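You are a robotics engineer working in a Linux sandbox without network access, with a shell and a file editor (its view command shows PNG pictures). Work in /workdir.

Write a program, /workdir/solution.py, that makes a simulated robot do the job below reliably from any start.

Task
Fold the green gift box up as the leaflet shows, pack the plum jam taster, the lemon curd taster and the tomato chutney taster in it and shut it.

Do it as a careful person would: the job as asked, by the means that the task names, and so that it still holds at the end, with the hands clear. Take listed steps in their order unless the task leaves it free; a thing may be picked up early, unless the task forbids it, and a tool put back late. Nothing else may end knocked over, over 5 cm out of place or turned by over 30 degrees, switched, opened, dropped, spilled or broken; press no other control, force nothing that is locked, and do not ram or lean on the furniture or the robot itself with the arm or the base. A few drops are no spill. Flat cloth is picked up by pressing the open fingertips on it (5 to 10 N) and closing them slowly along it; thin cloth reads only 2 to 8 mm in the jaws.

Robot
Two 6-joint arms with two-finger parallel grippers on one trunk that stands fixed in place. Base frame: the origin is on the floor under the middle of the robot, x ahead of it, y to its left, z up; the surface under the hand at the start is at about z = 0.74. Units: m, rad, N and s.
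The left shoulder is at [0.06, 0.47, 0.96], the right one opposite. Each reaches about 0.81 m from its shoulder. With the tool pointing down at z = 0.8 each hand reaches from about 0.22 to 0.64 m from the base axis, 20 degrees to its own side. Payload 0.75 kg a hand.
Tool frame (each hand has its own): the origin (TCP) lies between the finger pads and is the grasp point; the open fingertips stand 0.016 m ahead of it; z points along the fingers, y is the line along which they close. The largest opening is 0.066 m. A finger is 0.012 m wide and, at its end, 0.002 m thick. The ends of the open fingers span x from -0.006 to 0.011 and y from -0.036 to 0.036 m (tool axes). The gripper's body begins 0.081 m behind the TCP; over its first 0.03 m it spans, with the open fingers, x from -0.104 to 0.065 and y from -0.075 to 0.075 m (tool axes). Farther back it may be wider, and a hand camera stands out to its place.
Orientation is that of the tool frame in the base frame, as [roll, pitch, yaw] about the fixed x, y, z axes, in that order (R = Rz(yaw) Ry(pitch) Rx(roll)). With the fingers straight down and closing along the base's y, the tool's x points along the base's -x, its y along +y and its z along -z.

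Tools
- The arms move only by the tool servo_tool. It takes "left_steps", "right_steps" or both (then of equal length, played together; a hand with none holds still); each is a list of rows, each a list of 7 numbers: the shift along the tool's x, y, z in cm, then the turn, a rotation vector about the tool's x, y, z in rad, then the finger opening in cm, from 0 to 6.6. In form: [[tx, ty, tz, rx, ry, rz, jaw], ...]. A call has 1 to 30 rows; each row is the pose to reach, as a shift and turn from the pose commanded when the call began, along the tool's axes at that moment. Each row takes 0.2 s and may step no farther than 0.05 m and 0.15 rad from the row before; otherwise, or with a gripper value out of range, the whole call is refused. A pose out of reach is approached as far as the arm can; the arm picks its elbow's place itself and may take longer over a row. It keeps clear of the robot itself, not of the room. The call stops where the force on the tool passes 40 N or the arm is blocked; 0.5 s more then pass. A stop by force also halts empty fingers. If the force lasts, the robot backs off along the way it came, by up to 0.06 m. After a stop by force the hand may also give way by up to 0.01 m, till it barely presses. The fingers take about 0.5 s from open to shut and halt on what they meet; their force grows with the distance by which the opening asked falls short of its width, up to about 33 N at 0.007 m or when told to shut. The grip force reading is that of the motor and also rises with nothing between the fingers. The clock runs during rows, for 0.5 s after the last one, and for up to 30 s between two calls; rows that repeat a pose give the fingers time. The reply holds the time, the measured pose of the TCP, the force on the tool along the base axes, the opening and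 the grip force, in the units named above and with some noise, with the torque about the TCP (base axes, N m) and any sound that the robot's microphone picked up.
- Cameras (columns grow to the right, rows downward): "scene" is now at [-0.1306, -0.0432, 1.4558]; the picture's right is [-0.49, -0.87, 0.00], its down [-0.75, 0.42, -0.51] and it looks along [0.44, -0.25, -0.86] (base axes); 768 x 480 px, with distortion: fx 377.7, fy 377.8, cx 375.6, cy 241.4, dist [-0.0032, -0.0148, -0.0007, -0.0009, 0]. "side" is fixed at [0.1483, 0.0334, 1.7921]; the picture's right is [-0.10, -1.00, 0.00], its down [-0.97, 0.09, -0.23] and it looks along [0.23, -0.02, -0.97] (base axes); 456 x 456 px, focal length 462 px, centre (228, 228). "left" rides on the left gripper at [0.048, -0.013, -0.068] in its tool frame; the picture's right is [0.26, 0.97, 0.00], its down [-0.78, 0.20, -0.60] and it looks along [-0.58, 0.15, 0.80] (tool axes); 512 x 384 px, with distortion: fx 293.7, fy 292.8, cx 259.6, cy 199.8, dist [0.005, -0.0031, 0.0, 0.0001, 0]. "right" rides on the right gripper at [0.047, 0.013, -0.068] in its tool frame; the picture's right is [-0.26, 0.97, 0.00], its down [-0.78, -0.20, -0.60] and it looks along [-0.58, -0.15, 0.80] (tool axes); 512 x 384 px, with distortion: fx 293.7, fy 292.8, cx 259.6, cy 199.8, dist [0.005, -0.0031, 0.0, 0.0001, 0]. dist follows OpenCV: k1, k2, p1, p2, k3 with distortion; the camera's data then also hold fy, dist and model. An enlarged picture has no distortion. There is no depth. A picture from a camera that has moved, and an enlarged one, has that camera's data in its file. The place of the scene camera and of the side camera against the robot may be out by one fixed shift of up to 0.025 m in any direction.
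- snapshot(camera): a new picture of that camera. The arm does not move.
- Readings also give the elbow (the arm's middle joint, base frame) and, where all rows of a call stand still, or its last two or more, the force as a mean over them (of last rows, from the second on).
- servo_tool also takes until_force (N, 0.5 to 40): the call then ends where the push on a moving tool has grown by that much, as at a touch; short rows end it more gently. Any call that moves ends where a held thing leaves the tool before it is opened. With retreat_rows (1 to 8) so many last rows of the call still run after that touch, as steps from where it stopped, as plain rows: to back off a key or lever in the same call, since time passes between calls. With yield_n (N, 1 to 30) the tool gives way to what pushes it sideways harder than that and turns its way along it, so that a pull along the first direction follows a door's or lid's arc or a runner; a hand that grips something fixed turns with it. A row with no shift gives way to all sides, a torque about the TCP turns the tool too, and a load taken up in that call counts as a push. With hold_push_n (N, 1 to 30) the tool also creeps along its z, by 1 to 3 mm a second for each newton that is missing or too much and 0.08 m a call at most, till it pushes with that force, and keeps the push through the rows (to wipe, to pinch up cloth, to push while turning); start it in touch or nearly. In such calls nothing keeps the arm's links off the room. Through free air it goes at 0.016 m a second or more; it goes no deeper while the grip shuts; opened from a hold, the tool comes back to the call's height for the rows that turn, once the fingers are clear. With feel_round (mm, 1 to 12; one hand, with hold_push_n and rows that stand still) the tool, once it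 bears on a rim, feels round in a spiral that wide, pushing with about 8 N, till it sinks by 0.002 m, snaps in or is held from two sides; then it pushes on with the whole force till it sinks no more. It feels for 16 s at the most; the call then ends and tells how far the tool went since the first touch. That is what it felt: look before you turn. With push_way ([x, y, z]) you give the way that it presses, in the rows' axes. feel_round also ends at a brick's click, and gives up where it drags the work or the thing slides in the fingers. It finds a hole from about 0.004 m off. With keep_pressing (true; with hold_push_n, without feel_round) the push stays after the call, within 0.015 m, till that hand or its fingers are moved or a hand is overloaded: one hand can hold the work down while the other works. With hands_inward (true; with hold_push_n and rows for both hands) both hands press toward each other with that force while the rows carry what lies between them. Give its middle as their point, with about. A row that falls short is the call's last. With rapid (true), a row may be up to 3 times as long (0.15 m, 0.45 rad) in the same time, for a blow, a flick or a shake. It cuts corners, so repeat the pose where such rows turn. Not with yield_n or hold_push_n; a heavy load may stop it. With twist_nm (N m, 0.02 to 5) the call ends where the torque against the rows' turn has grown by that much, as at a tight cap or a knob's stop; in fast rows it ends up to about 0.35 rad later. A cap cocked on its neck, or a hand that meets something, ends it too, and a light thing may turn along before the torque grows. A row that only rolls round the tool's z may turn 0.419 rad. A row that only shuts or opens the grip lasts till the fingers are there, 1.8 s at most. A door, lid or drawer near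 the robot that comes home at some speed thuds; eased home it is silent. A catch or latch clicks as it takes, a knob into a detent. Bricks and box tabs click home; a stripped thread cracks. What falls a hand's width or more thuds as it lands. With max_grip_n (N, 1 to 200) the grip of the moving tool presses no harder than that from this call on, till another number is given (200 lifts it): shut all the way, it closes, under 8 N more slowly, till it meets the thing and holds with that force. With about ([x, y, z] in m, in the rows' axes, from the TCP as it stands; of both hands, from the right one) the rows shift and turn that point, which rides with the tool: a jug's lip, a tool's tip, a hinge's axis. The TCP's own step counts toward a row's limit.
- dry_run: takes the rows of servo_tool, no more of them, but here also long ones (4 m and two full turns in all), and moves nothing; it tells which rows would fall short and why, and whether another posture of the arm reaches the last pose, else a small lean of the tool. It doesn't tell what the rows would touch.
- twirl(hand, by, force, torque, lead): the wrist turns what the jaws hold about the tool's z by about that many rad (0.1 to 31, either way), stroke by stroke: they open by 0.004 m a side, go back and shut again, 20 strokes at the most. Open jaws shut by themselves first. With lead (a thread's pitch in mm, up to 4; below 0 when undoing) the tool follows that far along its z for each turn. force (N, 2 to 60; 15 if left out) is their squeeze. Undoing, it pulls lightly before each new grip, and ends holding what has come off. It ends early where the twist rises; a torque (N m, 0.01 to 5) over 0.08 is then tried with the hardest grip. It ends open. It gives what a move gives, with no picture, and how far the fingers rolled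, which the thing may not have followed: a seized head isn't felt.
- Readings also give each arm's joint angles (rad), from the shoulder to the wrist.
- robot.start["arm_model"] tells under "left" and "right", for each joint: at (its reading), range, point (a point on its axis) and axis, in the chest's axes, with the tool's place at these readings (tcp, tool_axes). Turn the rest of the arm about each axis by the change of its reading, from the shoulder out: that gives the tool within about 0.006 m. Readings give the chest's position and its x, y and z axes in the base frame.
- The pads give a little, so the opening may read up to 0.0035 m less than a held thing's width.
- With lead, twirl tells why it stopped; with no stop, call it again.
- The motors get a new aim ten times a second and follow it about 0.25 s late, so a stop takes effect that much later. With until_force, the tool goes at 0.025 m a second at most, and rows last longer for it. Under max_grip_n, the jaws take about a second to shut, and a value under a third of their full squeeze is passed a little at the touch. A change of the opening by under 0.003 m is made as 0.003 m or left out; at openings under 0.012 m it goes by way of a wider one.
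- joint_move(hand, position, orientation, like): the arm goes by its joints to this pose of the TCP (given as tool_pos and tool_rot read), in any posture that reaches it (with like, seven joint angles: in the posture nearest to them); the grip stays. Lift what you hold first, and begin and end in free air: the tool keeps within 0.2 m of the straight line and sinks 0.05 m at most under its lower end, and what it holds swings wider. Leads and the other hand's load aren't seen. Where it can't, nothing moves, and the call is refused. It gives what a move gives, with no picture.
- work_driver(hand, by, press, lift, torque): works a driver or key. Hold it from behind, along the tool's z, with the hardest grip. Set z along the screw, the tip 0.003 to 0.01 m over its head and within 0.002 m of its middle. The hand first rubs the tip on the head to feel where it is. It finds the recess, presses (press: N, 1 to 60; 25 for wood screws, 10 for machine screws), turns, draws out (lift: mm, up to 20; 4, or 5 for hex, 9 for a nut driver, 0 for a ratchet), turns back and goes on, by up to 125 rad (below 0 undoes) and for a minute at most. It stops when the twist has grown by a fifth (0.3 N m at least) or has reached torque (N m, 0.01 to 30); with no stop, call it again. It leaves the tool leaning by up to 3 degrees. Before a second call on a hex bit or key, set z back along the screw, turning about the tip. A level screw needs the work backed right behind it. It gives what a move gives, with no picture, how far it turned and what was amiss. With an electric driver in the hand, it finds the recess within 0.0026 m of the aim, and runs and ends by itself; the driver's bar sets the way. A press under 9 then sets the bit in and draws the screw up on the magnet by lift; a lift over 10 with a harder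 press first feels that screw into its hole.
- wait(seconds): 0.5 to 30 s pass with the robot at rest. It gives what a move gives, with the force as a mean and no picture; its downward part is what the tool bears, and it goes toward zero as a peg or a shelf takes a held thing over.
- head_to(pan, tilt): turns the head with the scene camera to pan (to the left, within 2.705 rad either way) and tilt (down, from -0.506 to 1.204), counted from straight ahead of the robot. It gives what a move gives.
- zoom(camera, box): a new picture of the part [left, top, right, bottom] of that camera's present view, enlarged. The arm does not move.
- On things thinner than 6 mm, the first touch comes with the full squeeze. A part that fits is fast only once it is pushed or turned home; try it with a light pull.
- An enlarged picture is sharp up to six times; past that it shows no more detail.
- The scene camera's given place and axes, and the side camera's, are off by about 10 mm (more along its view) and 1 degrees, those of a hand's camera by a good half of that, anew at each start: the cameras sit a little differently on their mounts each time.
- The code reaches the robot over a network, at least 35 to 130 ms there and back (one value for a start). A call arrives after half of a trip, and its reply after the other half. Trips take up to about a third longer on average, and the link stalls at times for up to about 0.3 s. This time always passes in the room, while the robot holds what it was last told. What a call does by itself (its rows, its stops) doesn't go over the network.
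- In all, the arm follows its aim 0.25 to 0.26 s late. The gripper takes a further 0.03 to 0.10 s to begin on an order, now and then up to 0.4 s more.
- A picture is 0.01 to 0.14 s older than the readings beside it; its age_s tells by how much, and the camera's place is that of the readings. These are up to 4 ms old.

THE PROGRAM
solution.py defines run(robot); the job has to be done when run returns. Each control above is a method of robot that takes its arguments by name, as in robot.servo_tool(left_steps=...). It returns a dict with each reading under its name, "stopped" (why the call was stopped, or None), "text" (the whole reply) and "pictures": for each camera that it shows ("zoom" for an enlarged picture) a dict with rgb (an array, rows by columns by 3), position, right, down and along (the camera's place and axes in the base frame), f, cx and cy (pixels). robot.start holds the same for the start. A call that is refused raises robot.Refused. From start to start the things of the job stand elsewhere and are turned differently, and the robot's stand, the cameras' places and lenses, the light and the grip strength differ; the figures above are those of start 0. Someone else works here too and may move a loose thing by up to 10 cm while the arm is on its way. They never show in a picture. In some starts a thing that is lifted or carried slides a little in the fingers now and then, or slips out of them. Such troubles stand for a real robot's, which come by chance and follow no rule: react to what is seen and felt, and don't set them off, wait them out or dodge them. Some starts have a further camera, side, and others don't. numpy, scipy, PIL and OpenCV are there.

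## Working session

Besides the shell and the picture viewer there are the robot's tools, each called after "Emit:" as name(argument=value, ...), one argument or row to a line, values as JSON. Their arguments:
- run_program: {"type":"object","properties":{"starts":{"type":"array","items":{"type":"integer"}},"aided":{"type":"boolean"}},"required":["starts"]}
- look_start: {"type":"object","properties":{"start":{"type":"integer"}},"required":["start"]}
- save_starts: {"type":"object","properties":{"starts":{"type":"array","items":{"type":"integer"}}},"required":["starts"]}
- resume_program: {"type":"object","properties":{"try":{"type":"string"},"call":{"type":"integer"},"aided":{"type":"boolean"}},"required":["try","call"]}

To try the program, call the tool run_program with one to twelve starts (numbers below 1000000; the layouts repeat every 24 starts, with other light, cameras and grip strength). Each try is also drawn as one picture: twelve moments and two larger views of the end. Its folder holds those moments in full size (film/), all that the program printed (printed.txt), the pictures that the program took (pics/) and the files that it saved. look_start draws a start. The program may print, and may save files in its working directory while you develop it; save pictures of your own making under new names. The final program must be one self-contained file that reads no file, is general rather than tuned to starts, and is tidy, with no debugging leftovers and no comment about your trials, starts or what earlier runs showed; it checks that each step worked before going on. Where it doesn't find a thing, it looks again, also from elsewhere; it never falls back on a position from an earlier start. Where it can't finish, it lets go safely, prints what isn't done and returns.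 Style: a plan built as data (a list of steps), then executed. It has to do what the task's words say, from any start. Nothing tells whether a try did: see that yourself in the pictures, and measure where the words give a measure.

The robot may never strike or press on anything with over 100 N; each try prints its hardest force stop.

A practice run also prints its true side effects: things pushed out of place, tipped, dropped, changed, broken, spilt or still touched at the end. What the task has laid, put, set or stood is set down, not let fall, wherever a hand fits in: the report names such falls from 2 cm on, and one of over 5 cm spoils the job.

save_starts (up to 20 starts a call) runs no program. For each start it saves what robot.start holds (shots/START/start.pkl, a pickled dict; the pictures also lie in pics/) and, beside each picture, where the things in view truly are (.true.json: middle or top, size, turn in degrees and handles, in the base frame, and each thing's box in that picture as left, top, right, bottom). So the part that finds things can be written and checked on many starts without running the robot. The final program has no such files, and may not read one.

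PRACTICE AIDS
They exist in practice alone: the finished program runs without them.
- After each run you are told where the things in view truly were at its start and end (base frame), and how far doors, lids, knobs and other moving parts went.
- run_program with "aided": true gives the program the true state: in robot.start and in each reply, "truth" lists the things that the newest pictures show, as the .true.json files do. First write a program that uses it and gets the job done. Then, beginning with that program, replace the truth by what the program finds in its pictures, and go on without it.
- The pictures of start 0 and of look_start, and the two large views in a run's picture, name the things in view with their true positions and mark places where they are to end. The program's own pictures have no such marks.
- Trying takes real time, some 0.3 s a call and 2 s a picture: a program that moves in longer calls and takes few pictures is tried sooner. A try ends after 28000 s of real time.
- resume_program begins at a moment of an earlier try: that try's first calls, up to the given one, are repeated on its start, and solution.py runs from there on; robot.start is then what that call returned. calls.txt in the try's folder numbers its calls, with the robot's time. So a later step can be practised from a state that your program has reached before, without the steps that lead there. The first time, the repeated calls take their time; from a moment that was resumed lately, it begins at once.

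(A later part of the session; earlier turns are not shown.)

```bash
cd /workdir && cat src/p6_moves.py && sed -n 1,250p src/p7_job.py
```

```text
# ---------------------------------------------------------------- hand paths, in the box's frame

U, V, UP = np.eye(3)


def toward(tilt, azimuth):
    """A direction that leans by tilt from straight down."""
    return np.array([sind(tilt) * cosd(azimuth), sind(tilt) * sind(azimuth), -cosd(tilt)])


def fingertip(tip, pointing, closing, jaw, finger=0, push=(0, 0, 0)):
    """Aim for the middle of the fingertips, or with finger +1 or -1 for the tip on that side of closing."""
    return Aim(hand_pose(np.asarray(tip, float), pointing, np.asarray(closing, float), finger * jaw / 2), jaw, push)


def drawn_back(aim, back, up=0):
    return Aim(pose(p=(0, 0, up)) @ aim.pose @ pose(p=(0, 0, -back)), aim.jaw)


def with_jaw(aim, jaw):
    return Aim(aim.pose, jaw)


def mirrored(aim, side):
    """An aim made for the left side, on the given side."""
    M = np.diag([1.0, side, 1, 1])
    return Aim(M @ aim.pose @ M, aim.jaw, aim.push * (1, side, 1))


def fork(angle, depth, slant, lean, jaw=66, push=(0, 0, 0)):
    """From the left, one finger behind the back wall and the other before it."""
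    F = frame("back", {"back": angle})
    pointing = np.array([-cosd(lean) * sind(slant), -cosd(lean) * cosd(slant), sind(lean)])
    tip = carry(F, (102, 90 - depth, 0 if jaw else CARD / 2))
    tip[2] = max(tip[2], 2.6)
    return fingertip(tip, F[:3, :3] @ pointing, -F[:3, 2], jaw, 1, push)


def astride(F, point, pointing, inside, outside):
    """The fingertips that far inside and outside of a panel's middle plane, with the hand's camera on top."""
    pointing, normal = F[:3, :3] @ pointing, F[:3, 2]
    middle = carry(F, (*point, CARD / 2)) + normal * (inside - outside) / 2
    return fingertip(middle, pointing, normal * -np.sign(np.cross(normal, pointing)[2]), inside + outside)


def at_ear(wall, angle, along, inside, outside, low=False):
    """The left hand at the crease between a wall and its left ear."""
    end, radius, slant, lean = (1, 48 - 6 * low, 19, 5) if wall == "back" else (-1, 42 - 18 * low, 58, 0)
    pointing = -V * cosd(slant) - end * U * sind(slant) - UP * sind(lean)
    return astride(frame(wall, {wall: angle}), (end * (56.5 + radius), 90 + along), pointing, inside, outside)


def at_front_wall(angle, jaw):
    """The left hand astride the front wall."""
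    return astride(frame("front", {"front": angle}), (-98, 25), U * cosd(15) - V * sind(15), jaw / 2, jaw / 2)


def on_side_wall(outer, rolled, inset, tilt, lean, jaw=None, gap=0, force=0):
    """The left hand's upper finger on the left inner wall; with no jaw given, the other backs the outer wall."""
    F = frame("left inner", {"left outer": outer, "left top": rolled / 2, "left inner": rolled / 2})
    ray = lambda angle: V * cosd(angle) + UP * sind(angle)
    tip = carry(F, (5, 226.7, 0)) - inset * ray(max(outer + rolled, 114 - tilt)) + gap * V
    tip = tip + 2 * ray(-tilt) * (outer + rolled < 170)
    tip[2] = max(tip[2], 4.5)
    return fingertip(tip, U * sind(lean) - ray(90 - tilt) * cosd(lean), ray(-tilt),
                     (95 - tip[1]) / cosd(tilt) if jaw is None else jaw, -1, force * F[:3, 2])


class Edge:
    """A panel's free edge, worked by the outer finger of a hand that stands over it."""

    def __init__(self, hinge, outward, radius, roll):
        self.hinge, self.outward = np.array([*hinge, CARD / 2]), np.asarray(outward, float)
        self.radius, self.roll = radius, roll

    def ray(self, angle):
        return self.outward * cosd(angle) + UP * sind(angle)

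    def finger(self, tip, tilt, jaw, push):
        return fingertip(tip, -self.ray(90 - tilt), self.roll * self.outward, jaw, self.roll, push)

    def at_rim(self, angle, gap=0, clear=0, squeeze=0, down=0):
        """The fingertip against the rim, level with the panel's underside."""
        tip = self.hinge + (self.radius + gap) * self.ray(angle) + (clear - CARD / 2) * self.ray(angle + 90)
        return self.finger(tip, 8, 66, -squeeze * self.ray(angle) - down * UP)

    def behind(self, angle, gap=0, squeeze=0):
        """The fingertip a little way under the rim, or behind the panel once that is steep."""
        tilt, jaw = np.interp(angle, (70, 150), (15, 20)), np.interp(angle, (70, 150), (66, 40))
        rim = self.hinge + self.radius * self.ray(angle) - CARD / 2 * self.ray(angle + 90)
        tip = rim - 8 * self.ray(max(angle, 84 - tilt)) + gap * self.outward
        tip[2] = max(tip[2], 2.5)
        return self.finger(tip, tilt, jaw, -squeeze * self.ray(angle))


def side_edge(side):
    return Edge((5, side * 165.1), side * V, 61.6, -1)


def pressing(place, side, tilt, azimuth, jaw, roll):
    """Both fingertips side by side on the flat card, the hand leaning to its own side."""
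    pointing = toward(tilt, -side * azimuth)
    closing = spin(pointing * np.radians(roll)) @ np.cross(UP, pointing)
    return fingertip((*place, CARD + 5 * sind(tilt)), pointing, closing, jaw)


def at_lid_foot(angle, jaw, depth=14, push=(0, 0, 0)):
    """The left hand astride the lid, just above the back wall."""
    aim = astride(frame("back", {"back": angle}), (143, 82.2 - depth), -V * cosd(19) - U * sind(19), jaw / 2, jaw / 2)
    return Aim(aim.pose, jaw, push)


def at_side_wall(side, height, jaw, force=0, middle=90):
    """A hand astride a finished side wall."""
    return mirrored(fingertip((5, middle, height), U * sind(33) - UP * cosd(33), V, jaw, push=-force * UP), side)


def at_jar(place, tilt, azimuth, jaw):
    """The right hand on the lid of a jar that stands at place."""
    pointing = toward(tilt, azimuth)
    return fingertip(place + (JAR_HEIGHT - 15) * UP, pointing, np.cross(pointing, UP), jaw)


def over_front_wall(side, jaw):
    """A hand astride the finished box's front wall."""
    return mirrored(fingertip((-56.5, 42, 52), toward(40, -90), U, jaw), side)


def at_flap(angles, angle, jaw):
    """The left hand astride the flap of the upright lid."""
    F = frame("flap", angles | {"flap": angle})
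    return fingertip(carry(F, (266, 63, CARD / 2)), F[:3, :3] @ (-V * cosd(22) - U * sind(22)), F[:3, 2], jaw)


def at_wing(angles, along, inside, outside):
    """The left hand at the crease between the upright lid and its left wing."""
    return astride(frame("lid", angles), (180, 82.2 + along), -V * cosd(15) - U * sind(15), inside, outside)


def on_wall_top(side, height=0, force=0):
    """Shut fingers on top of a finished side wall, leaning away from the lid."""
    return mirrored(fingertip((-5, 91, 69 + height), toward(42, -90), -V, 0, push=-force * UP), side)


def over_corner(lid, flap, tilt, force=0, jaw=None):
    """The left hand's fingers on the outsides of lid and flap; with a jaw given, on the lid alone."""
    angles = {"back": 90, "lid": lid, "flap": flap}
    L, F = frame("lid", angles), frame("flap", angles)
    across = U * cosd(tilt) + UP * sind(tilt)
    if jaw is None:
        front = carry(F, (230.7 + 34, 10, 0))
        jaw = (L[:3, 3] - front) @ L[:3, 2] / (across @ L[:3, 2])
        rear = front + jaw * across
    else:
        rear = carry(L, (230.7 - 30, 10, 0))
    return fingertip(rear, toward(tilt, 0), across, jaw, 1, force * L[:3, 2])


# ---------------------------------------------------------------- the work on the table

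SIDE = {"left": LEFT, "right": RIGHT}
LEVEL = np.array([1, 1, 0])
JAR_FOOT = TABLE + 4
JAR_POINTS = np.array([(JAR_WIDTH / 2 * r * cosd(a), JAR_WIDTH / 2 * r * sind(a), z)
                       for a in range(0, 360, 20) for r, z in ((1, 5), (1, 22), (1, JAR_HEIGHT), (0.5, JAR_HEIGHT))])


class Job:
    """The robot and what it knows of the table; aims are given in the box's frame."""

    def __init__(self, robot):
        self.rig = Rig(robot)
        self.box, self.jars, self.clutter = None, {}, np.zeros((0, 3))
        self.blanks, self.blank_views = [], []
        self.station = self.hold = None
        self.locked = set()
        self.attempt = 0

    def things(self, without=None):
        """Points on the leaflet's foot, the tray and the jars."""
        jars = [JAR_POINTS + foot for name, foot in self.jars.items() if name != without]
        return np.vstack([np.zeros((1, 3)), self.clutter, *jars])

    def expect(self, box):
        self.box = box
        self.rig.obstacle = np.vstack([box.points(), self.things()])

    def placed(self, aim, at=None):
        B = self.box.pose if at is None else at
        return Aim(B @ aim.pose, aim.jaw, B[:3, :3] @ aim.push)

    def approach(self, hand, aims):
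        """Go to the first aim, in a posture that suits them all."""
        self.rig.travel(hand, [self.placed(aim).pose for aim in aims])

    def play(self, hand, aims, pace=30, **options):
        self.rig.move({hand: [self.placed(aim) for aim in aims]}, pace, **options)

    def place(self, hand, aims, pace=30):
        """Go through free air and come to rest exactly at the last aim."""
        self.play(hand, aims, pace, free=True)
        self.rig.settle([hand])

    def firm(self, hand, aims, pace=7, limit=6, ways=1):
        self.rig.follow({hand: [self.placed(aim) for aim in aims]}, pace, limit, ways)

    def dwell(self, seconds=8):
        """Give a crease time to set."""
        self.rig.note(self.rig.robot.wait(seconds=seconds))

    def survey(self, likely=None):
        """Look at the box and fit its place and its creases; likely gives new angles that some may have now."""
        doubtful = list(likely or ())
        guesses = [self.box.changed(angles=likely), self.box][:2 if likely else 1]
        for _ in range(3):
            sighting = Sighting(self.rig.look_at(np.vstack([guess.points() for guess in guesses])), self.rig.balls())
            for guess in guesses:
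                box, agreement = sighting.fit(guess, doubtful)
                if agreement > 0.3 and apart(guess.pose, box.pose)[0] < 25:
                    return self.expect(box)
            wide = Sighting(self.rig.look_at(self.box.points(), 70), self.rig.balls())
            found = [wide.fit(place, doubtful)[0] for guess in guesses for place in wide.search(guess)]
            guesses = [max(found, key=wide.score)]
            doubtful = [name for name in PANELS if name not in self.fixed()]
        raise Failed("the box does not show clearly")

    def fixed(self):
        """The panels that can't move any more."""
        parts = [f"{hand} {part}" for hand in self.locked for part in ("outer", "top", "inner", "front ear", "back ear")]
        return ["floor"] + parts + ["front", "back"] * bool(parts)

    def confirm(self):
        """Is the box still where it was?"""
        before = self.box.pose
        self.survey()
        distance, turn = apart(before, self.box.pose)
        if distance > 12 or turn > 0.08:
            raise Failed("the box has been moved")

    def find_jars(self, names=LABELS):
        """Look for jars beside the box, then all over the table; those that don't show are forgotten."""
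        for name in names:
            self.jars.pop(name, None)
        for low, high in (((200, -450), (680, 220)), ((150, -600), (800, 0)), ((150, -50), (800, 550))):
            missing = [name for name in names if name not in self.jars]
            if missing:
                corners = [(x, y, JAR_FOOT + JAR_HEIGHT) for x, y in itertools.product(*zip(low, high))]
                view = self.rig.look_at(corners, 0)
                found = {name: find_jar(view, name, low, high, JAR_FOOT) for name in missing}
                self.jars.update({name: foot for name, foot in found.items() if foot is not None})
        self.expect(self.box)

    def clear_view(self, likely=None):
        """Park the hands that hold nothing; likely gives new angles that some creases may have now."""
        if likely:
            self.rig.obstacle = np.vstack([self.box.changed(angles=likely).points(), self.things()])
        for hand in HANDS:
            if self.hold is None or hand != self.hold.hand:
                self.rig.park(hand)

    def take_hold(self, hold):
        if hold is not self.hold:
            self.release()
            if hold is not None:
                hold.take(self)
                self.hold = hold
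                self.confirm()

    def release(self):
        hold, self.hold = self.hold, None
        if hold is not None:
            hold.release(self)
            self.rig.park(hold.hand)

    def withdraw(self, hand):
        """Open a hand, draw it back along its fingers and park it."""
        arm = self.rig.arms[hand]
        for back, up in ((85, 25), (50, 50), (0, 80)):
            if np.abs(arm.q - PARKED).max() < 0.1:
                return
            try:
                self.rig.relax(hand)
                here = Aim(arm.pose, min(66, arm.width + (12 if arm.width > 36 else 36)))
                self.rig.move({hand: [here, here, here, drawn_back(here, back), drawn_back(here, back, up)]}, 12)
                break
            except (Failed, self.rig.robot.Refused):
                continue
        self.rig.park(hand)

    def back_off(self):
        """After a mishap: take the working hand away, then the one that holds the box."""
        hold, self.station = self.hold, None
        for hand in HANDS:
            if hold is None or hand != hold.hand:
                self.withdraw(hand)
        try:
            self.release()
        except (Failed, self.rig.robot.Refused):
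            self.withdraw(hold.hand)


# ---------------------------------------------------------------- finding the blank and calibrating on it

GAZES = ((340, 50, TABLE), (380, 300, TABLE), (380, -200, TABLE))
VIEWPOINTS = (((-90, 60, 150), 0, 0, 66), ((-60, 90, 110), 30, 40, 66), ((-60, 110, 110), 40, -30, 66),
              ((20, 110, 130), 20, 80, 66), ((-90, 40, 120), 15, -30, 40))


def find_box(job):
    job.clear_view()
    for gaze in GAZES:
        blank = find_blank(job.rig.turn_head(gaze))
        if blank is not None:
            job.expect(Box(blank))
            job.rig.turn_head(GAZES[0])
            return
    raise Failed("no green blank is in sight")


def hand_views(job, hand):
    """Pictures of the flat blank from one hand in several postures."""
    arm, side, views = job.rig.arms[hand], SIDE[hand], []
    for offset, tilt, roll, jaw in VIEWPOINTS:
        T = hand_pose(job.box.pose[:3, 3] + offset * np.array([1, side, 1]), toward(tilt, -90 * side), V)
        T = T @ pose(spin([0, 0, np.radians(roll * side)]))
        homeward = pose(p=25 * unit((arm.points[0] - T[:3, 3]) * LEVEL))
        for _ in range(12):
            if arm.posture([inv(homeward) @ T, T]) is None:
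                T = homeward @ T
        job.rig.travel(hand, [T])
        job.rig.move({hand: [Aim(T, jaw)] * 2}, free=True)
        views.append(job.rig.look(hand))
    job.rig.park(hand)
    return views


def calibrate_on_blank(job):
    """Learn how the arms and the cameras truly stand, then note what else is on the table."""
    rig = job.rig
    job.survey()
    blank, views = job.box.pose, [rig.look_at(job.box.points())]
    views[0].rim = fit_blank(views[0], inv(views[0].pose) @ blank)[1]
    for hand, arm in rig.arms.items():
        own = hand_views(job, hand)
        arm.mount = fit_mount(own + [view for earlier in job.blank_views for view in earlier if view.hand == hand])
        for view in own:
            view.pose = arm.true_pose(view.q) @ arm.mount
            guess = Sighting(view).slide(Box(blank), (16, 8, 4))
            view.rim = fit_blank(view, inv(view.pose) @ guess.pose)[1]
        if sum(len(view.rim[0]) > 60 for view in own) < 3:
            raise Failed(f"the {hand} hand's camera does not see the blank")
        views += [view for view in own if len(view.rim[0]) > 60]
    job.survey()
    if apart(blank, job.box.pose)[0] > 3:
        raise Failed("the box has been moved")
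    rig.scene_error, blank = calibrate(rig.arms, job.blank_views + [views], job.blanks + [blank])
    job.blanks.append(blank)
    job.blank_views.append(views)
    for arm in rig.arms.values():
        arm.read(rig.reply)
        arm.goal = arm.true_pose(arm.want)
    job.clutter = find_clutter(rig.look_around())
    job.expect(Box(flat_pose(*blank[:2, 3], yaw_of(blank))))
    job.find_jars()


# ---------------------------------------------------------------- moving the box

def room_for(aims, things):
    """How far a hand stays from things and from the arms' plate at these aims (base frame)."""
    centres, radii = (np.concatenate(part) for part in zip(*(hand_balls(aim.pose, aim.jaw) for aim in aims)))
    return np.min(things.query(centres)[0] - radii), np.min(from_mount(centres) - radii)


def fingers_on_blank(job, hand, to):
    """The aims with which shut fingers can push the flat blank all the way: a function of (share, height, force)."""
    arm, start, things = job.rig.arms[hand], job.box.pose, cKDTree(job.things())
    best = (-np.inf, None)
    for (u, v), roll in itertools.product(((0, 135), (35, 135), (90, 115), (0, 195)), (0, 45, -45, 90, -90)):
        def finger(share, height=0, force=0, place=(u, SIDE[hand] * v, 4), roll=roll):
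            tip = carry(blend(start, to, share), place) + height * UP
            away = (tip - arm.points[0]) * LEVEL
            pointing = toward(np.interp(norm(away), (480, 690), (3, 42)), np.degrees(np.arctan2(away[1], away[0])))
            return fingertip(tip, pointing, spin(pointing * np.radians(roll)) @ np.cross(UP, pointing), 0, push=-force * UP)

        way = [finger(0, 130), finger(0), finger(0.5), finger(1), finger(1, 130)]
        room = min(*room_for(way, things), 10)
        if room > best[0] and arm.posture([aim.pose for aim in way]) is not None:
            best = room, finger
    if best[1] is None:
        raise Failed(f"the {hand} hand can't reach the blank")
    return best[1]


def slide_blank(job, to):
    """Slide the flat blank under the fingertips of both hands."""
    rig, fingers = job.rig, {hand: fingers_on_blank(job, hand, to) for hand in HANDS}

    def both(*stops):
        return {hand: [finger(*stop) for stop in stops] for hand, finger in fingers.items()}

    for hand, way in both((0, 130), (0,), (0.5,), (1,), (1, 130)).items():
        rig.travel(hand, [aim.pose for aim in way])
    job.confirm()
    rig.move(both((0, 130), (0, 8)), free=True)
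    rig.settle(HANDS)
```

```bash
cd /workdir && sed -n 251,400p src/p7_job.py; cat src/p8_steps.py
```

```text
    rig.move(both((0,), (0, 0, 16)), 6)
    rig.follow(both(*((share, 0, 16) for share in (0.25, 0.5, 0.75, 1))), 6, 14, LEVEL)
    rig.move(both((1,), (1, 11), (1, 130)), 20)


def haul(job, to, way_in, afterwards=()):
    """Grip the box with the left hand at the last of three aims, slide it along and let go."""
    start, grip = job.box.pose, with_jaw(way_in[-1], 0)
    job.rig.travel("left", [start @ aim.pose for aim in way_in] + [to @ aim.pose for aim in way_in[::-1]])
    job.confirm()
    job.place("left", way_in[:2])
    job.place("left", way_in[2:], 15)
    job.play("left", [grip] * 3)
    job.rig.follow({"left": [job.placed(grip, blend(start, to, share)) for share in (0.5, 1)]}, 7, 4)
    job.expect(Box(to, job.box.angles))
    if afterwards:
        job.play("left", afterwards, 5)
    job.play("left", way_in[-1:] * 2 + way_in[::-1], 15)


def move_box(job, to):
    """Move the box by the best handle that it has so far."""
    angles = job.box.angles
    if "left" in job.locked:
        at = at_side_wall(LEFT, 40, 30)
        haul(job, to, [drawn_back(at, 80), drawn_back(at, 45), at])
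    elif angles["front"] > 60:
        at = at_front_wall(angles["front"], 36)
        haul(job, to, [drawn_back(at, 35, 80), drawn_back(at, 35), at], [at_front_wall(93, 0)])
    elif angles["back"] > 45:
        beside = at_lid_foot(angles["back"], 44, -70)
        haul(job, to, [drawn_back(beside, 0, 60), beside, at_lid_foot(angles["back"], 44)])
    else:
        slide_blank(job, to)
    job.expect(Box(to, angles))


class Station:
    """Where the box stands for a stage of the work. It may shift to the left, and ahead within play,
    to keep the box clear of other things and to leave the right hand room at these aims."""

    def __init__(self, x, y, yaw, play=(0, 0), aims=()):
        self.x, self.y, self.yaw, self.play, self.aims = x, y, yaw, play, aims

    def choose(self, job):
        things, best = cKDTree(job.things()), (-np.inf, None)
        for dx, dy in sorted(itertools.product(range(self.play[0], self.play[1] + 1, 8), range(0, 49, 8)), key=norm):
            box = Box(flat_pose(self.x + dx, self.y + dy, self.yaw), job.box.angles)
            aims = [job.placed(aim, box.pose) for aim in self.aims]
            room = min(things.query(box.points())[0].min(), room_for(aims, things)[0] + 4 if aims else 12, 12)
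            if room > best[0] + 1 and all(job.rig.arms["right"].posture([aim.pose]) is not None for aim in aims):
                best = room, box.pose
        return flat_pose(self.x, self.y, self.yaw) if best[1] is None else best[1]

    def bring(self, job):
        to = self.choose(job)
        for slack in (4 if job.station is self else 1, 1, 1.5, 2):
            distance, turn = apart(job.box.pose, to)
            if distance < 7 * slack and turn < 0.05 * slack:
                job.station = self
                return
            if job.hold:
                job.release()
                job.survey()
            move_box(job, to)
            job.clear_view()
            job.survey()
        raise Failed("the box won't go to its place")


# ---------------------------------------------------------------- holding the box

class Pin:
    """Fingertips that press the box's floor onto the table."""

    def __init__(self, hand, place, tilt, azimuth, jaw, shove=0, roll=0, height=120):
        self.hand, self.shove, self.height = hand, shove, height
        self.aim = pressing(place, SIDE[hand], tilt, azimuth, jaw, roll)

    def take(self, job):
        arm, above = job.rig.arms[self.hand], drawn_back(self.aim, 20, self.height)
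        job.approach(self.hand, [above, self.aim])
        job.confirm()
        job.place(self.hand, [above, drawn_back(self.aim, 20, self.height - 20)])
        job.place(self.hand, [drawn_back(self.aim, 0, 10)])
        force = 18
        job.play(self.hand, [self.aim, Aim(self.aim.pose, None, -force * UP)], 4)
        for _ in range(4):
            force = np.clip(force + 0.55 * (29 - norm(arm.force)), 10, 32)
            job.play(self.hand, [Aim(self.aim.pose, None, self.shove * U - force * UP)])
            if abs(29 - norm(arm.force)) < 2.5:
                break

    def release(self, job):
        here = Aim(job.rig.arms[self.hand].goal)
        job.rig.move({self.hand: [here, drawn_back(here, 0, 12), drawn_back(here, 20, self.height)]}, 20)


class LidHold:
    """The left hand holds the back wall upright and presses it down, by the lid's foot."""

    hand = "left"

    def take(self, job):
        angle = job.box.angles["back"]
        beside, at = at_lid_foot(angle, 44, -70), at_lid_foot(angle, 44)
        job.approach("left", [drawn_back(beside, 0, 60), beside, at, at_lid_foot(91, 0)])
        job.confirm()
        job.place("left", [beside])
        job.place("left", [at], 15)
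        job.play("left", [with_jaw(at, 0)] * 3)
        job.firm("left", [at_lid_foot(max(angle, 82), 0, push=-4 * UP), at_lid_foot(91, 0, push=-8 * UP)], ways=LEVEL)
        job.expect(job.box.changed(angles={"back": 90}))

    def release(self, job):
        beside = at_lid_foot(88, 44, -70)
        job.play("left", [at_lid_foot(89, 0)] + [at_lid_foot(89, 44)] * 3 + [beside, drawn_back(beside, 0, 80)])


class FrontHold:
    """A hand grips the finished box's front wall and presses it down."""

    def __init__(self, hand):
        self.hand, self.aim = hand, over_front_wall(SIDE[hand], 30)

    def take(self, job):
        job.approach(self.hand, [drawn_back(self.aim, 70), self.aim])
        job.confirm()
        job.place(self.hand, [drawn_back(self.aim, 35)])
        job.place(self.hand, [self.aim], 12)
        job.play(self.hand, [with_jaw(self.aim, 0)] * 4 + [Aim(self.aim.pose, 0, -14 * UP)])

    def release(self, job):
        job.play(self.hand, [with_jaw(self.aim, 0), self.aim, self.aim, drawn_back(self.aim, 70)], 20)


class TopHold:
    """The right hand presses on top of the right side wall, out of the lid's way."""

    hand = "right"

    def take(self, job):
        job.approach("right", [drawn_back(on_wall_top(RIGHT, 8), 50), on_wall_top(RIGHT)])
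        job.confirm()
        job.place("right", [drawn_back(on_wall_top(RIGHT, 8), 50), on_wall_top(RIGHT, 8)])
        job.play("right", [on_wall_top(RIGHT), on_wall_top(RIGHT, 0, 15)], 3)

    def release(self, job):
        job.play("right", [on_wall_top(RIGHT), on_wall_top(RIGHT, 12), drawn_back(on_wall_top(RIGHT, 100), 20)], 20)


# ---------------------------------------------------------------- folding

def for_hand(hand, make, rows):
    """Aims made for the left side from rows of arguments, on this hand's side."""
    return [mirrored(make(*row), SIDE[hand]) for row in rows]


def hook(job, hand, edge, top, squeeze):
    """Lift a flat panel's rim by friction till it stays off the table, then get under it and raise it to top."""
    squeeze += (0, 2, -1, 3)[job.attempt % 4]
    level = 0.2 - 0.7 * min(job.attempt, 2)

    def seat(force):
        job.place(hand, [edge.at_rim(0, 5, 5)])
        job.play(hand, [edge.at_rim(0, 4, level)] + [edge.at_rim(0, 0, level, f, 1) for f in (1, force / 2, force)], 1.5)

    job.approach(hand, [edge.at_rim(0, 5, 120), edge.at_rim(0), edge.behind(top)])
    seat(squeeze)
    job.play(hand, [edge.at_rim(angle, squeeze=squeeze) for angle in (3, 19)], 0.9, ease=0.008)
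    job.dwell(5)
    job.play(hand, [edge.at_rim(12, squeeze=squeeze / 2), edge.at_rim(8, 2), edge.at_rim(6, 6)], 2, ease=0.004)
    seat(4)
    job.play(hand, [edge.at_rim(4, 0, -1, 4), edge.behind(12, squeeze=4), edge.behind(20, squeeze=3)], 1.5, ease=0.008)
    job.play(hand, [edge.behind(angle, squeeze=2) for angle in np.linspace(26, top, 5)], 5)


def lift_rim(job, hand, edge, top, seconds):
    """Bend a flat panel up a little, so that a finger can get under it."""
    hook(job, hand, edge, top, 5)
    job.dwell(seconds)
    off = edge.behind(top / 3, 14)
    job.play(hand, [edge.behind(top - 10), edge.behind(top / 2, 4), off, drawn_back(off, 0, 70)], 8)


def raise_back_wall(job):
    """Lift the back wall by its ear, take it in the jaws and bend it well past upright."""
    angle = job.box.angles["back"]
    over = [fork(a, 20, 17, lean, 0, -down * UP) for a, lean, down in (
        (78, 4, 12), (95, 5, 12), (108, 5, 11), (120, 6, 10), (131 + 4 * min(job.attempt, 2), 6, 9))]
    if angle < 50:
        beside = fork(0, -66, 0, -33, 60)
        way_in = [drawn_back(beside, 0, 60), drawn_back(beside, 0, 12), drawn_back(beside, -2, 2)]
        lift = [fork(0, -58, 0, -33, 60), fork(0, -7, 0, -33, 60), fork(10, -7, 4, -35, 20)]
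        lift += [fork(a, -7, slant, lean, 0) for a, slant, lean in (
            (24, 12, -31), (24, 12, -31), (24, 12, -31), (45, 17, -15), (62, 17, 0), (80, 17, 4), (95, 17, 4))]
        slide = [fork(74, -7, 17, 4, 0), fork(70, -7, 17, 4, 24), fork(70, -7, 17, 4, 24), fork(70, 20, 17, 4, 24)]
    else:
        beside = fork(angle - 4, -70, 17, 0, 40)
        way_in, lift, slide = [drawn_back(beside, 0, 90), beside], [], [fork(angle - 4, 20, 17, 0, 40)]
    job.approach("left", way_in + lift + slide + over)
    job.place("left", way_in[1:])
    if lift:
        job.play("left", lift, 6)
        job.dwell(2)
    job.play("left", slide + [fork(74, 20, 17, 4, 0)] * 4 + over[:1], 7)
    job.expect(job.box.changed(angles={"back": 78}))
    job.release()
    job.firm("left", over[1:], limit=5, ways=LEVEL)
    job.dwell()
    job.play("left", [fork(110, 20, 17, 5, 0, -8 * UP), fork(90, 20, 17, 4, 0, -4 * UP), fork(80, 20, 17, 3, 0)], 8)
    beside = fork(72, -70, 18, 0, 30)
    job.play("left", [fork(72, 20, 17, 0, 30)] * 2 + [beside, drawn_back(beside, 0, 90)], 12)


def raise_front_wall(job):
    edge, angle = Edge((-56.5, -30), -U, 64, -1), job.box.angles["front"]
    if angle < 25:
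        hook(job, "left", edge, 75, 7)
    else:
        behind = edge.behind(angle, 10)
        job.approach("left", [drawn_back(behind, 0, 90), behind, edge.behind(149)])
        job.place("left", [drawn_back(behind, 0, 90), behind], 15)
        job.play("left", [edge.behind(angle), edge.behind(max(angle, 75))], 5)
    job.firm("left", [edge.behind(a) for a in (95, 115, 135, 142, 149)], limit=10)
    job.dwell()
    off = edge.behind(76, 6)
    job.play("left", [edge.behind(a) for a in (125, 105, 85)] + [off, drawn_back(off, 0, 90)], 10)


def fold_over(job, hand, angle, above, first, bend, again, over, out):
    """Bend an ear or a wing square with the outer finger, then pinch it flat against its panel so that it stays."""
    job.approach(hand, [above] + first + bend + again + over + out)
    if angle < 50:
        job.place(hand, first[:1])
        job.play(hand, first[1:], 10)
        job.firm(hand, bend)
        job.dwell(2)
    job.place(hand, again, 15)
    job.firm(hand, over)
    job.dwell()
    job.play(hand, out, 12)


def fold_ear(job, hand, wall):
    stands, depth = (76, -16) if wall == "back" else (82, -19)

    def aims(*rows):
        return for_hand(hand, lambda more, *rest: at_ear(wall, stands + more, *rest), rows)

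    first, out = aims((0, 70, 44, 22, True), (0, 46, 44, 22, True)), aims((8, depth, 44, 8), (4, 62, 44, 12))
    fold_over(job, hand, job.box.angles[f"{hand} {wall} ear"], drawn_back(first[0], 10, 110), first,
              bend=aims((0, 44, 78, -12, True), (0, 38, 93, -27, True), (0, 24, 104, -38, True),
                        (0, 6, 108, -42, True), (0, -10, 106, -40, True)),
              again=aims((0, 60, 106, -40, True), (2, 58, 24, 20)),
              over=aims((2, 20, 24, 20), (3, 2, 28, 20), (5, depth, 26, 14), (8, depth, 12, 1.5)),
              out=out + [drawn_back(out[-1], 10, 110)])


def fold_wing(job, hand):
    def aims(*rows):
        return for_hand(hand, lambda *row: at_wing(job.box.angles, *row), rows)

    first = aims((75, 44, 22), (48, 44, 22))
    fold_over(job, hand, job.box.angles[f"{hand} wing"], drawn_back(first[0], 20), first,
              bend=aims((47, 79, -13), (41, 95, -29), (26, 107, -41), (6, 111, -45), (-12, 108, -42)),
              again=aims((65, 108, -42), (62, 24, 20)),
              over=aims((24, 24, 20), (2, 28, 20), (-24, 26, 14), (-24, 7.5, 1.5)),
              out=aims((-24, 50, 8), (62, 50, 12)))


def raise_side_wall(job, hand):
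    """Lift a side wall from under its rim till it stays half way up."""
    def aims(*rows):
        return for_hand(hand, lambda *row: on_side_wall(*row[:4], 0, *row[4:]), rows)

    first = aims((0, 20, 14, 42, 0, 24), (0, 20, 14, 42, 0))
    up = aims((15, 24, 16, 45, 0), (35, 28, 16, 45, 10), (55, 34, 16, 45, 35), (75, 45, 18, 45, 55), (80, 52, 18, 45, 58))
    back = aims((60, 36, 18, 45, 40), (45, 22, 18, 45, 30, 12))
    job.approach(hand, [drawn_back(first[0], 20, 70)] + first + up)
    job.place(hand, first[:1])
    job.play(hand, first[1:], 6)
    job.firm(hand, up)
    job.dwell()
    job.play(hand, back + [drawn_back(back[-1], 20, 60)], 10)


def is_locked(job, hand):
    return hand in job.locked


def roll_side_wall(job, hand):
    """Roll a side wall in over the ears and pinch it till its tabs click into the floor."""
    def aims(*rows):
        return for_hand(hand, lambda *row: on_side_wall(*row[:4], 33, *row[4:]), rows)

    side, angles, clicks = SIDE[hand], job.box.angles, job.rig.clicks
    outer, rolled = angles[f"{hand} outer"], angles[f"{hand} top"] + angles[f"{hand} inner"]
    first = aims((min(outer - 3, 80), min(rolled, 22), 18, 45, 30, 14))
    roll = aims(*[row for row in ((55, 34, 16, 45, 35), (75, 45, 18, 45, 55), (84, 62, 18, 45, 58)) if row[0] > outer],
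                (88, 80, 20, 35), (90, 100, 20, 25), (90, 125, 16, 12), (90, 142, 10, 4), (90, 152, 9, 0))
    if rolled > 75:
        first, roll = aims((88, 80, 20, 35, 51, 60)), roll[-5:]
    if hand not in job.locked:
        job.approach(hand, [drawn_back(first[0], 20, 60)] + first + roll)
        job.place(hand, first)
        for aim in roll:
            job.firm(hand, [aim])
            if norm(job.rig.miss(hand)) > 14:
                raise Failed("the wall does not roll in")
        for width, jaw in ((28, 28), (22, 20), (16, 10), (11, 3)):
            job.play(hand, [at_side_wall(side, 13, jaw, middle=95 - width / 2)] * 3, 4)
        job.dwell(2)
        job.play(hand, [at_side_wall(side, 13, 28)] * 2)
    else:
        job.approach(hand, [at_side_wall(side, 150, 28), at_side_wall(side, 13, 28)])
        job.place(hand, [at_side_wall(side, 150, 28), at_side_wall(side, 80, 28)])
    for height in (36, 24, 46):
        job.place(hand, [at_side_wall(side, height, 28)], 12)
        job.play(hand, [at_side_wall(side, height, 0)] * 4 + [at_side_wall(side, height, 28)] * 3)
        if job.rig.clicks > clicks:
            job.locked.add(hand)
        if hand in job.locked:
            break
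    job.place(hand, [at_side_wall(side, 80, 28), at_side_wall(side, 80, 4)], 15)
    job.play(hand, [at_side_wall(side, 72, 4, force) for force in (8, 16, 20)], 3)
    job.dwell(2)
    job.play(hand, [at_side_wall(side, 72, 4), at_side_wall(side, 85, 4), drawn_back(at_side_wall(side, 85, 4), 60)], 15)
    if job.rig.clicks > clicks:
        job.locked.add(hand)


def fold_flap(job):
    """Take the flap in the jaws and bend it well past square."""
    start, peak = job.box.angles["flap"], 135 + 6 * min(job.attempt, 2)
    rest = 0.62 * peak - 6

    def at(angle, jaw):
        return at_flap(job.box.angles, angle, jaw)

    turn = [at(angle, 0) for angle in np.linspace(start, peak, 6)[1:]]
    job.approach("left", [drawn_back(at(start, 30), 50), at(start, 30)] + turn)
    job.place("left", [drawn_back(at(start, 30), 35)])
    job.play("left", [at(start, 30)], 12)
    job.play("left", [at(start, 0)] * 4)
    job.firm("left", turn, 9, 4)
    job.dwell()
    job.play("left", [at(peak - 25, 0), at(rest, 0)], 9)
    job.play("left", [at(rest, 24)] * 3 + [drawn_back(at(rest, 24), 60)], 15)


def shut_lid(job):
    """Bring the lid down by its corner, keeping the flap bent in so that it passes inside the front wall."""
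    first = with_jaw(over_corner(0, 77, -24), 56)
    way = [over_corner(*row) for row in ((15, 84, -18), (30, 97, -3), (42, 109, 8), (52, 112, 15), (60, 112, 21),
                                         (66, 110, 24), (69, 104, 22, 0, 60), (80, 97, 12, 0, 66), (90, 90, 5, 0, 66),
                                         (91, 90, 5, 5, 66))]
    job.approach("left", [drawn_back(first, 10, 50), first] + way)
    job.place("left", [drawn_back(first, 10, 15)])
    job.play("left", [first], 10)
    job.firm("left", way, 6, 4)
    job.dwell()
    job.play("left", [Aim(way[-1].pose), drawn_back(way[-1], 0, 10), drawn_back(way[-1], 0, 80)], 8)


# ---------------------------------------------------------------- packing

CARRY_HEIGHT = 82


def is_packed(job, name):
    return name in job.jars and np.all(np.abs(carry(inv(job.box.pose), job.jars[name])[:2]) < (42, 75))


def grasp_azimuth(job, name, tilt, put):
    """The side from which the right hand can take a jar with most room and then go on to put."""
    arm, foot = job.rig.arms["right"], job.jars[name]
    others = [JAR_POINTS + other for key, other in job.jars.items() if key != name]
    things = cKDTree(np.vstack([job.box.points(), *others]))
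    radial, best = np.degrees(np.arctan2(*(foot - arm.points[0])[1::-1])), (-np.inf, None)
    for turn in sorted(range(-180, 90, 10), key=lambda turn: abs(turn + 30)):
        grasp = at_jar(foot, tilt, radial + turn, 58)
        above = drawn_back(grasp, 0, CARRY_HEIGHT)
        room = min(*room_for([grasp], things), 9)
        if room > best[0] + 0.5 and arm.posture([above.pose, grasp.pose, above.pose, put.pose]) is not None:
            best = room, radial + turn
    if best[0] < -4:
        raise Failed(f"the right hand can't get at the {name}")
    return best[1]


def pack_jar(job, name, place, tilt):
    """Stand a jar at a place on the box's floor; tilt keeps the hand clear of the lid."""
    rig, arm = job.rig, job.rig.arms["right"]
    job.survey()
    job.find_jars()
    if name not in job.jars:
        raise Failed(f"the {name} is not in sight")

    def put(jaw, up):
        return job.placed(drawn_back(at_jar(np.array([*place, CARD]), tilt, 0, jaw), 0, up))

    def take(jaw, up):
        return drawn_back(at_jar(job.jars[name], tilt, azimuth, jaw), 0, up)

    azimuth = grasp_azimuth(job, name, tilt, put(30, CARRY_HEIGHT))
    rig.travel("right", [aim.pose for aim in (take(58, 90), take(58, 0), take(58, 90), put(30, CARRY_HEIGHT), put(30, 0))])
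    for height in (70, 35):
        rig.move({"right": [take(58, height)] * 2}, free=True)
        rig.settle(["right"])
        foot = find_jar(rig.look("right"), name, job.jars[name][:2] - 45, job.jars[name][:2] + 45, JAR_FOOT)
        if foot is None or (height < 50 and norm(foot - job.jars[name]) > 10):
            raise Failed(f"the {name} is not under the hand")
        job.jars[name] = foot
    rig.move({"right": [take(58, 22), take(58, 0)]}, 12, free=True)
    rig.settle(["right"])
    rig.move({"right": [take(30, 0)] * 4})
    if abs(arm.width - JAR_WIDTH + 2) > 3:
        raise Failed(f"the {name} is not in the jaws")
    rig.move({"right": [take(30, 20), take(30, CARRY_HEIGHT)]}, 15, holding=True)
    rig.move({"right": [put(30, CARRY_HEIGHT)]}, 25, holding=True)
    for height, pace in ((50, 15), (7, 10)):
        rig.move({"right": [put(30, height)]}, pace, free=True, holding=True)
        rig.settle(["right"])
    rig.move({"right": [put(30, -1.5)]}, 3, holding=True)
    rig.move({"right": [put(50, -1)] * 3})
    rig.move({"right": [put(50, 20), drawn_back(put(50, 20), 30, 60)]}, 12)
    job.clear_view()
    job.find_jars([name])
```

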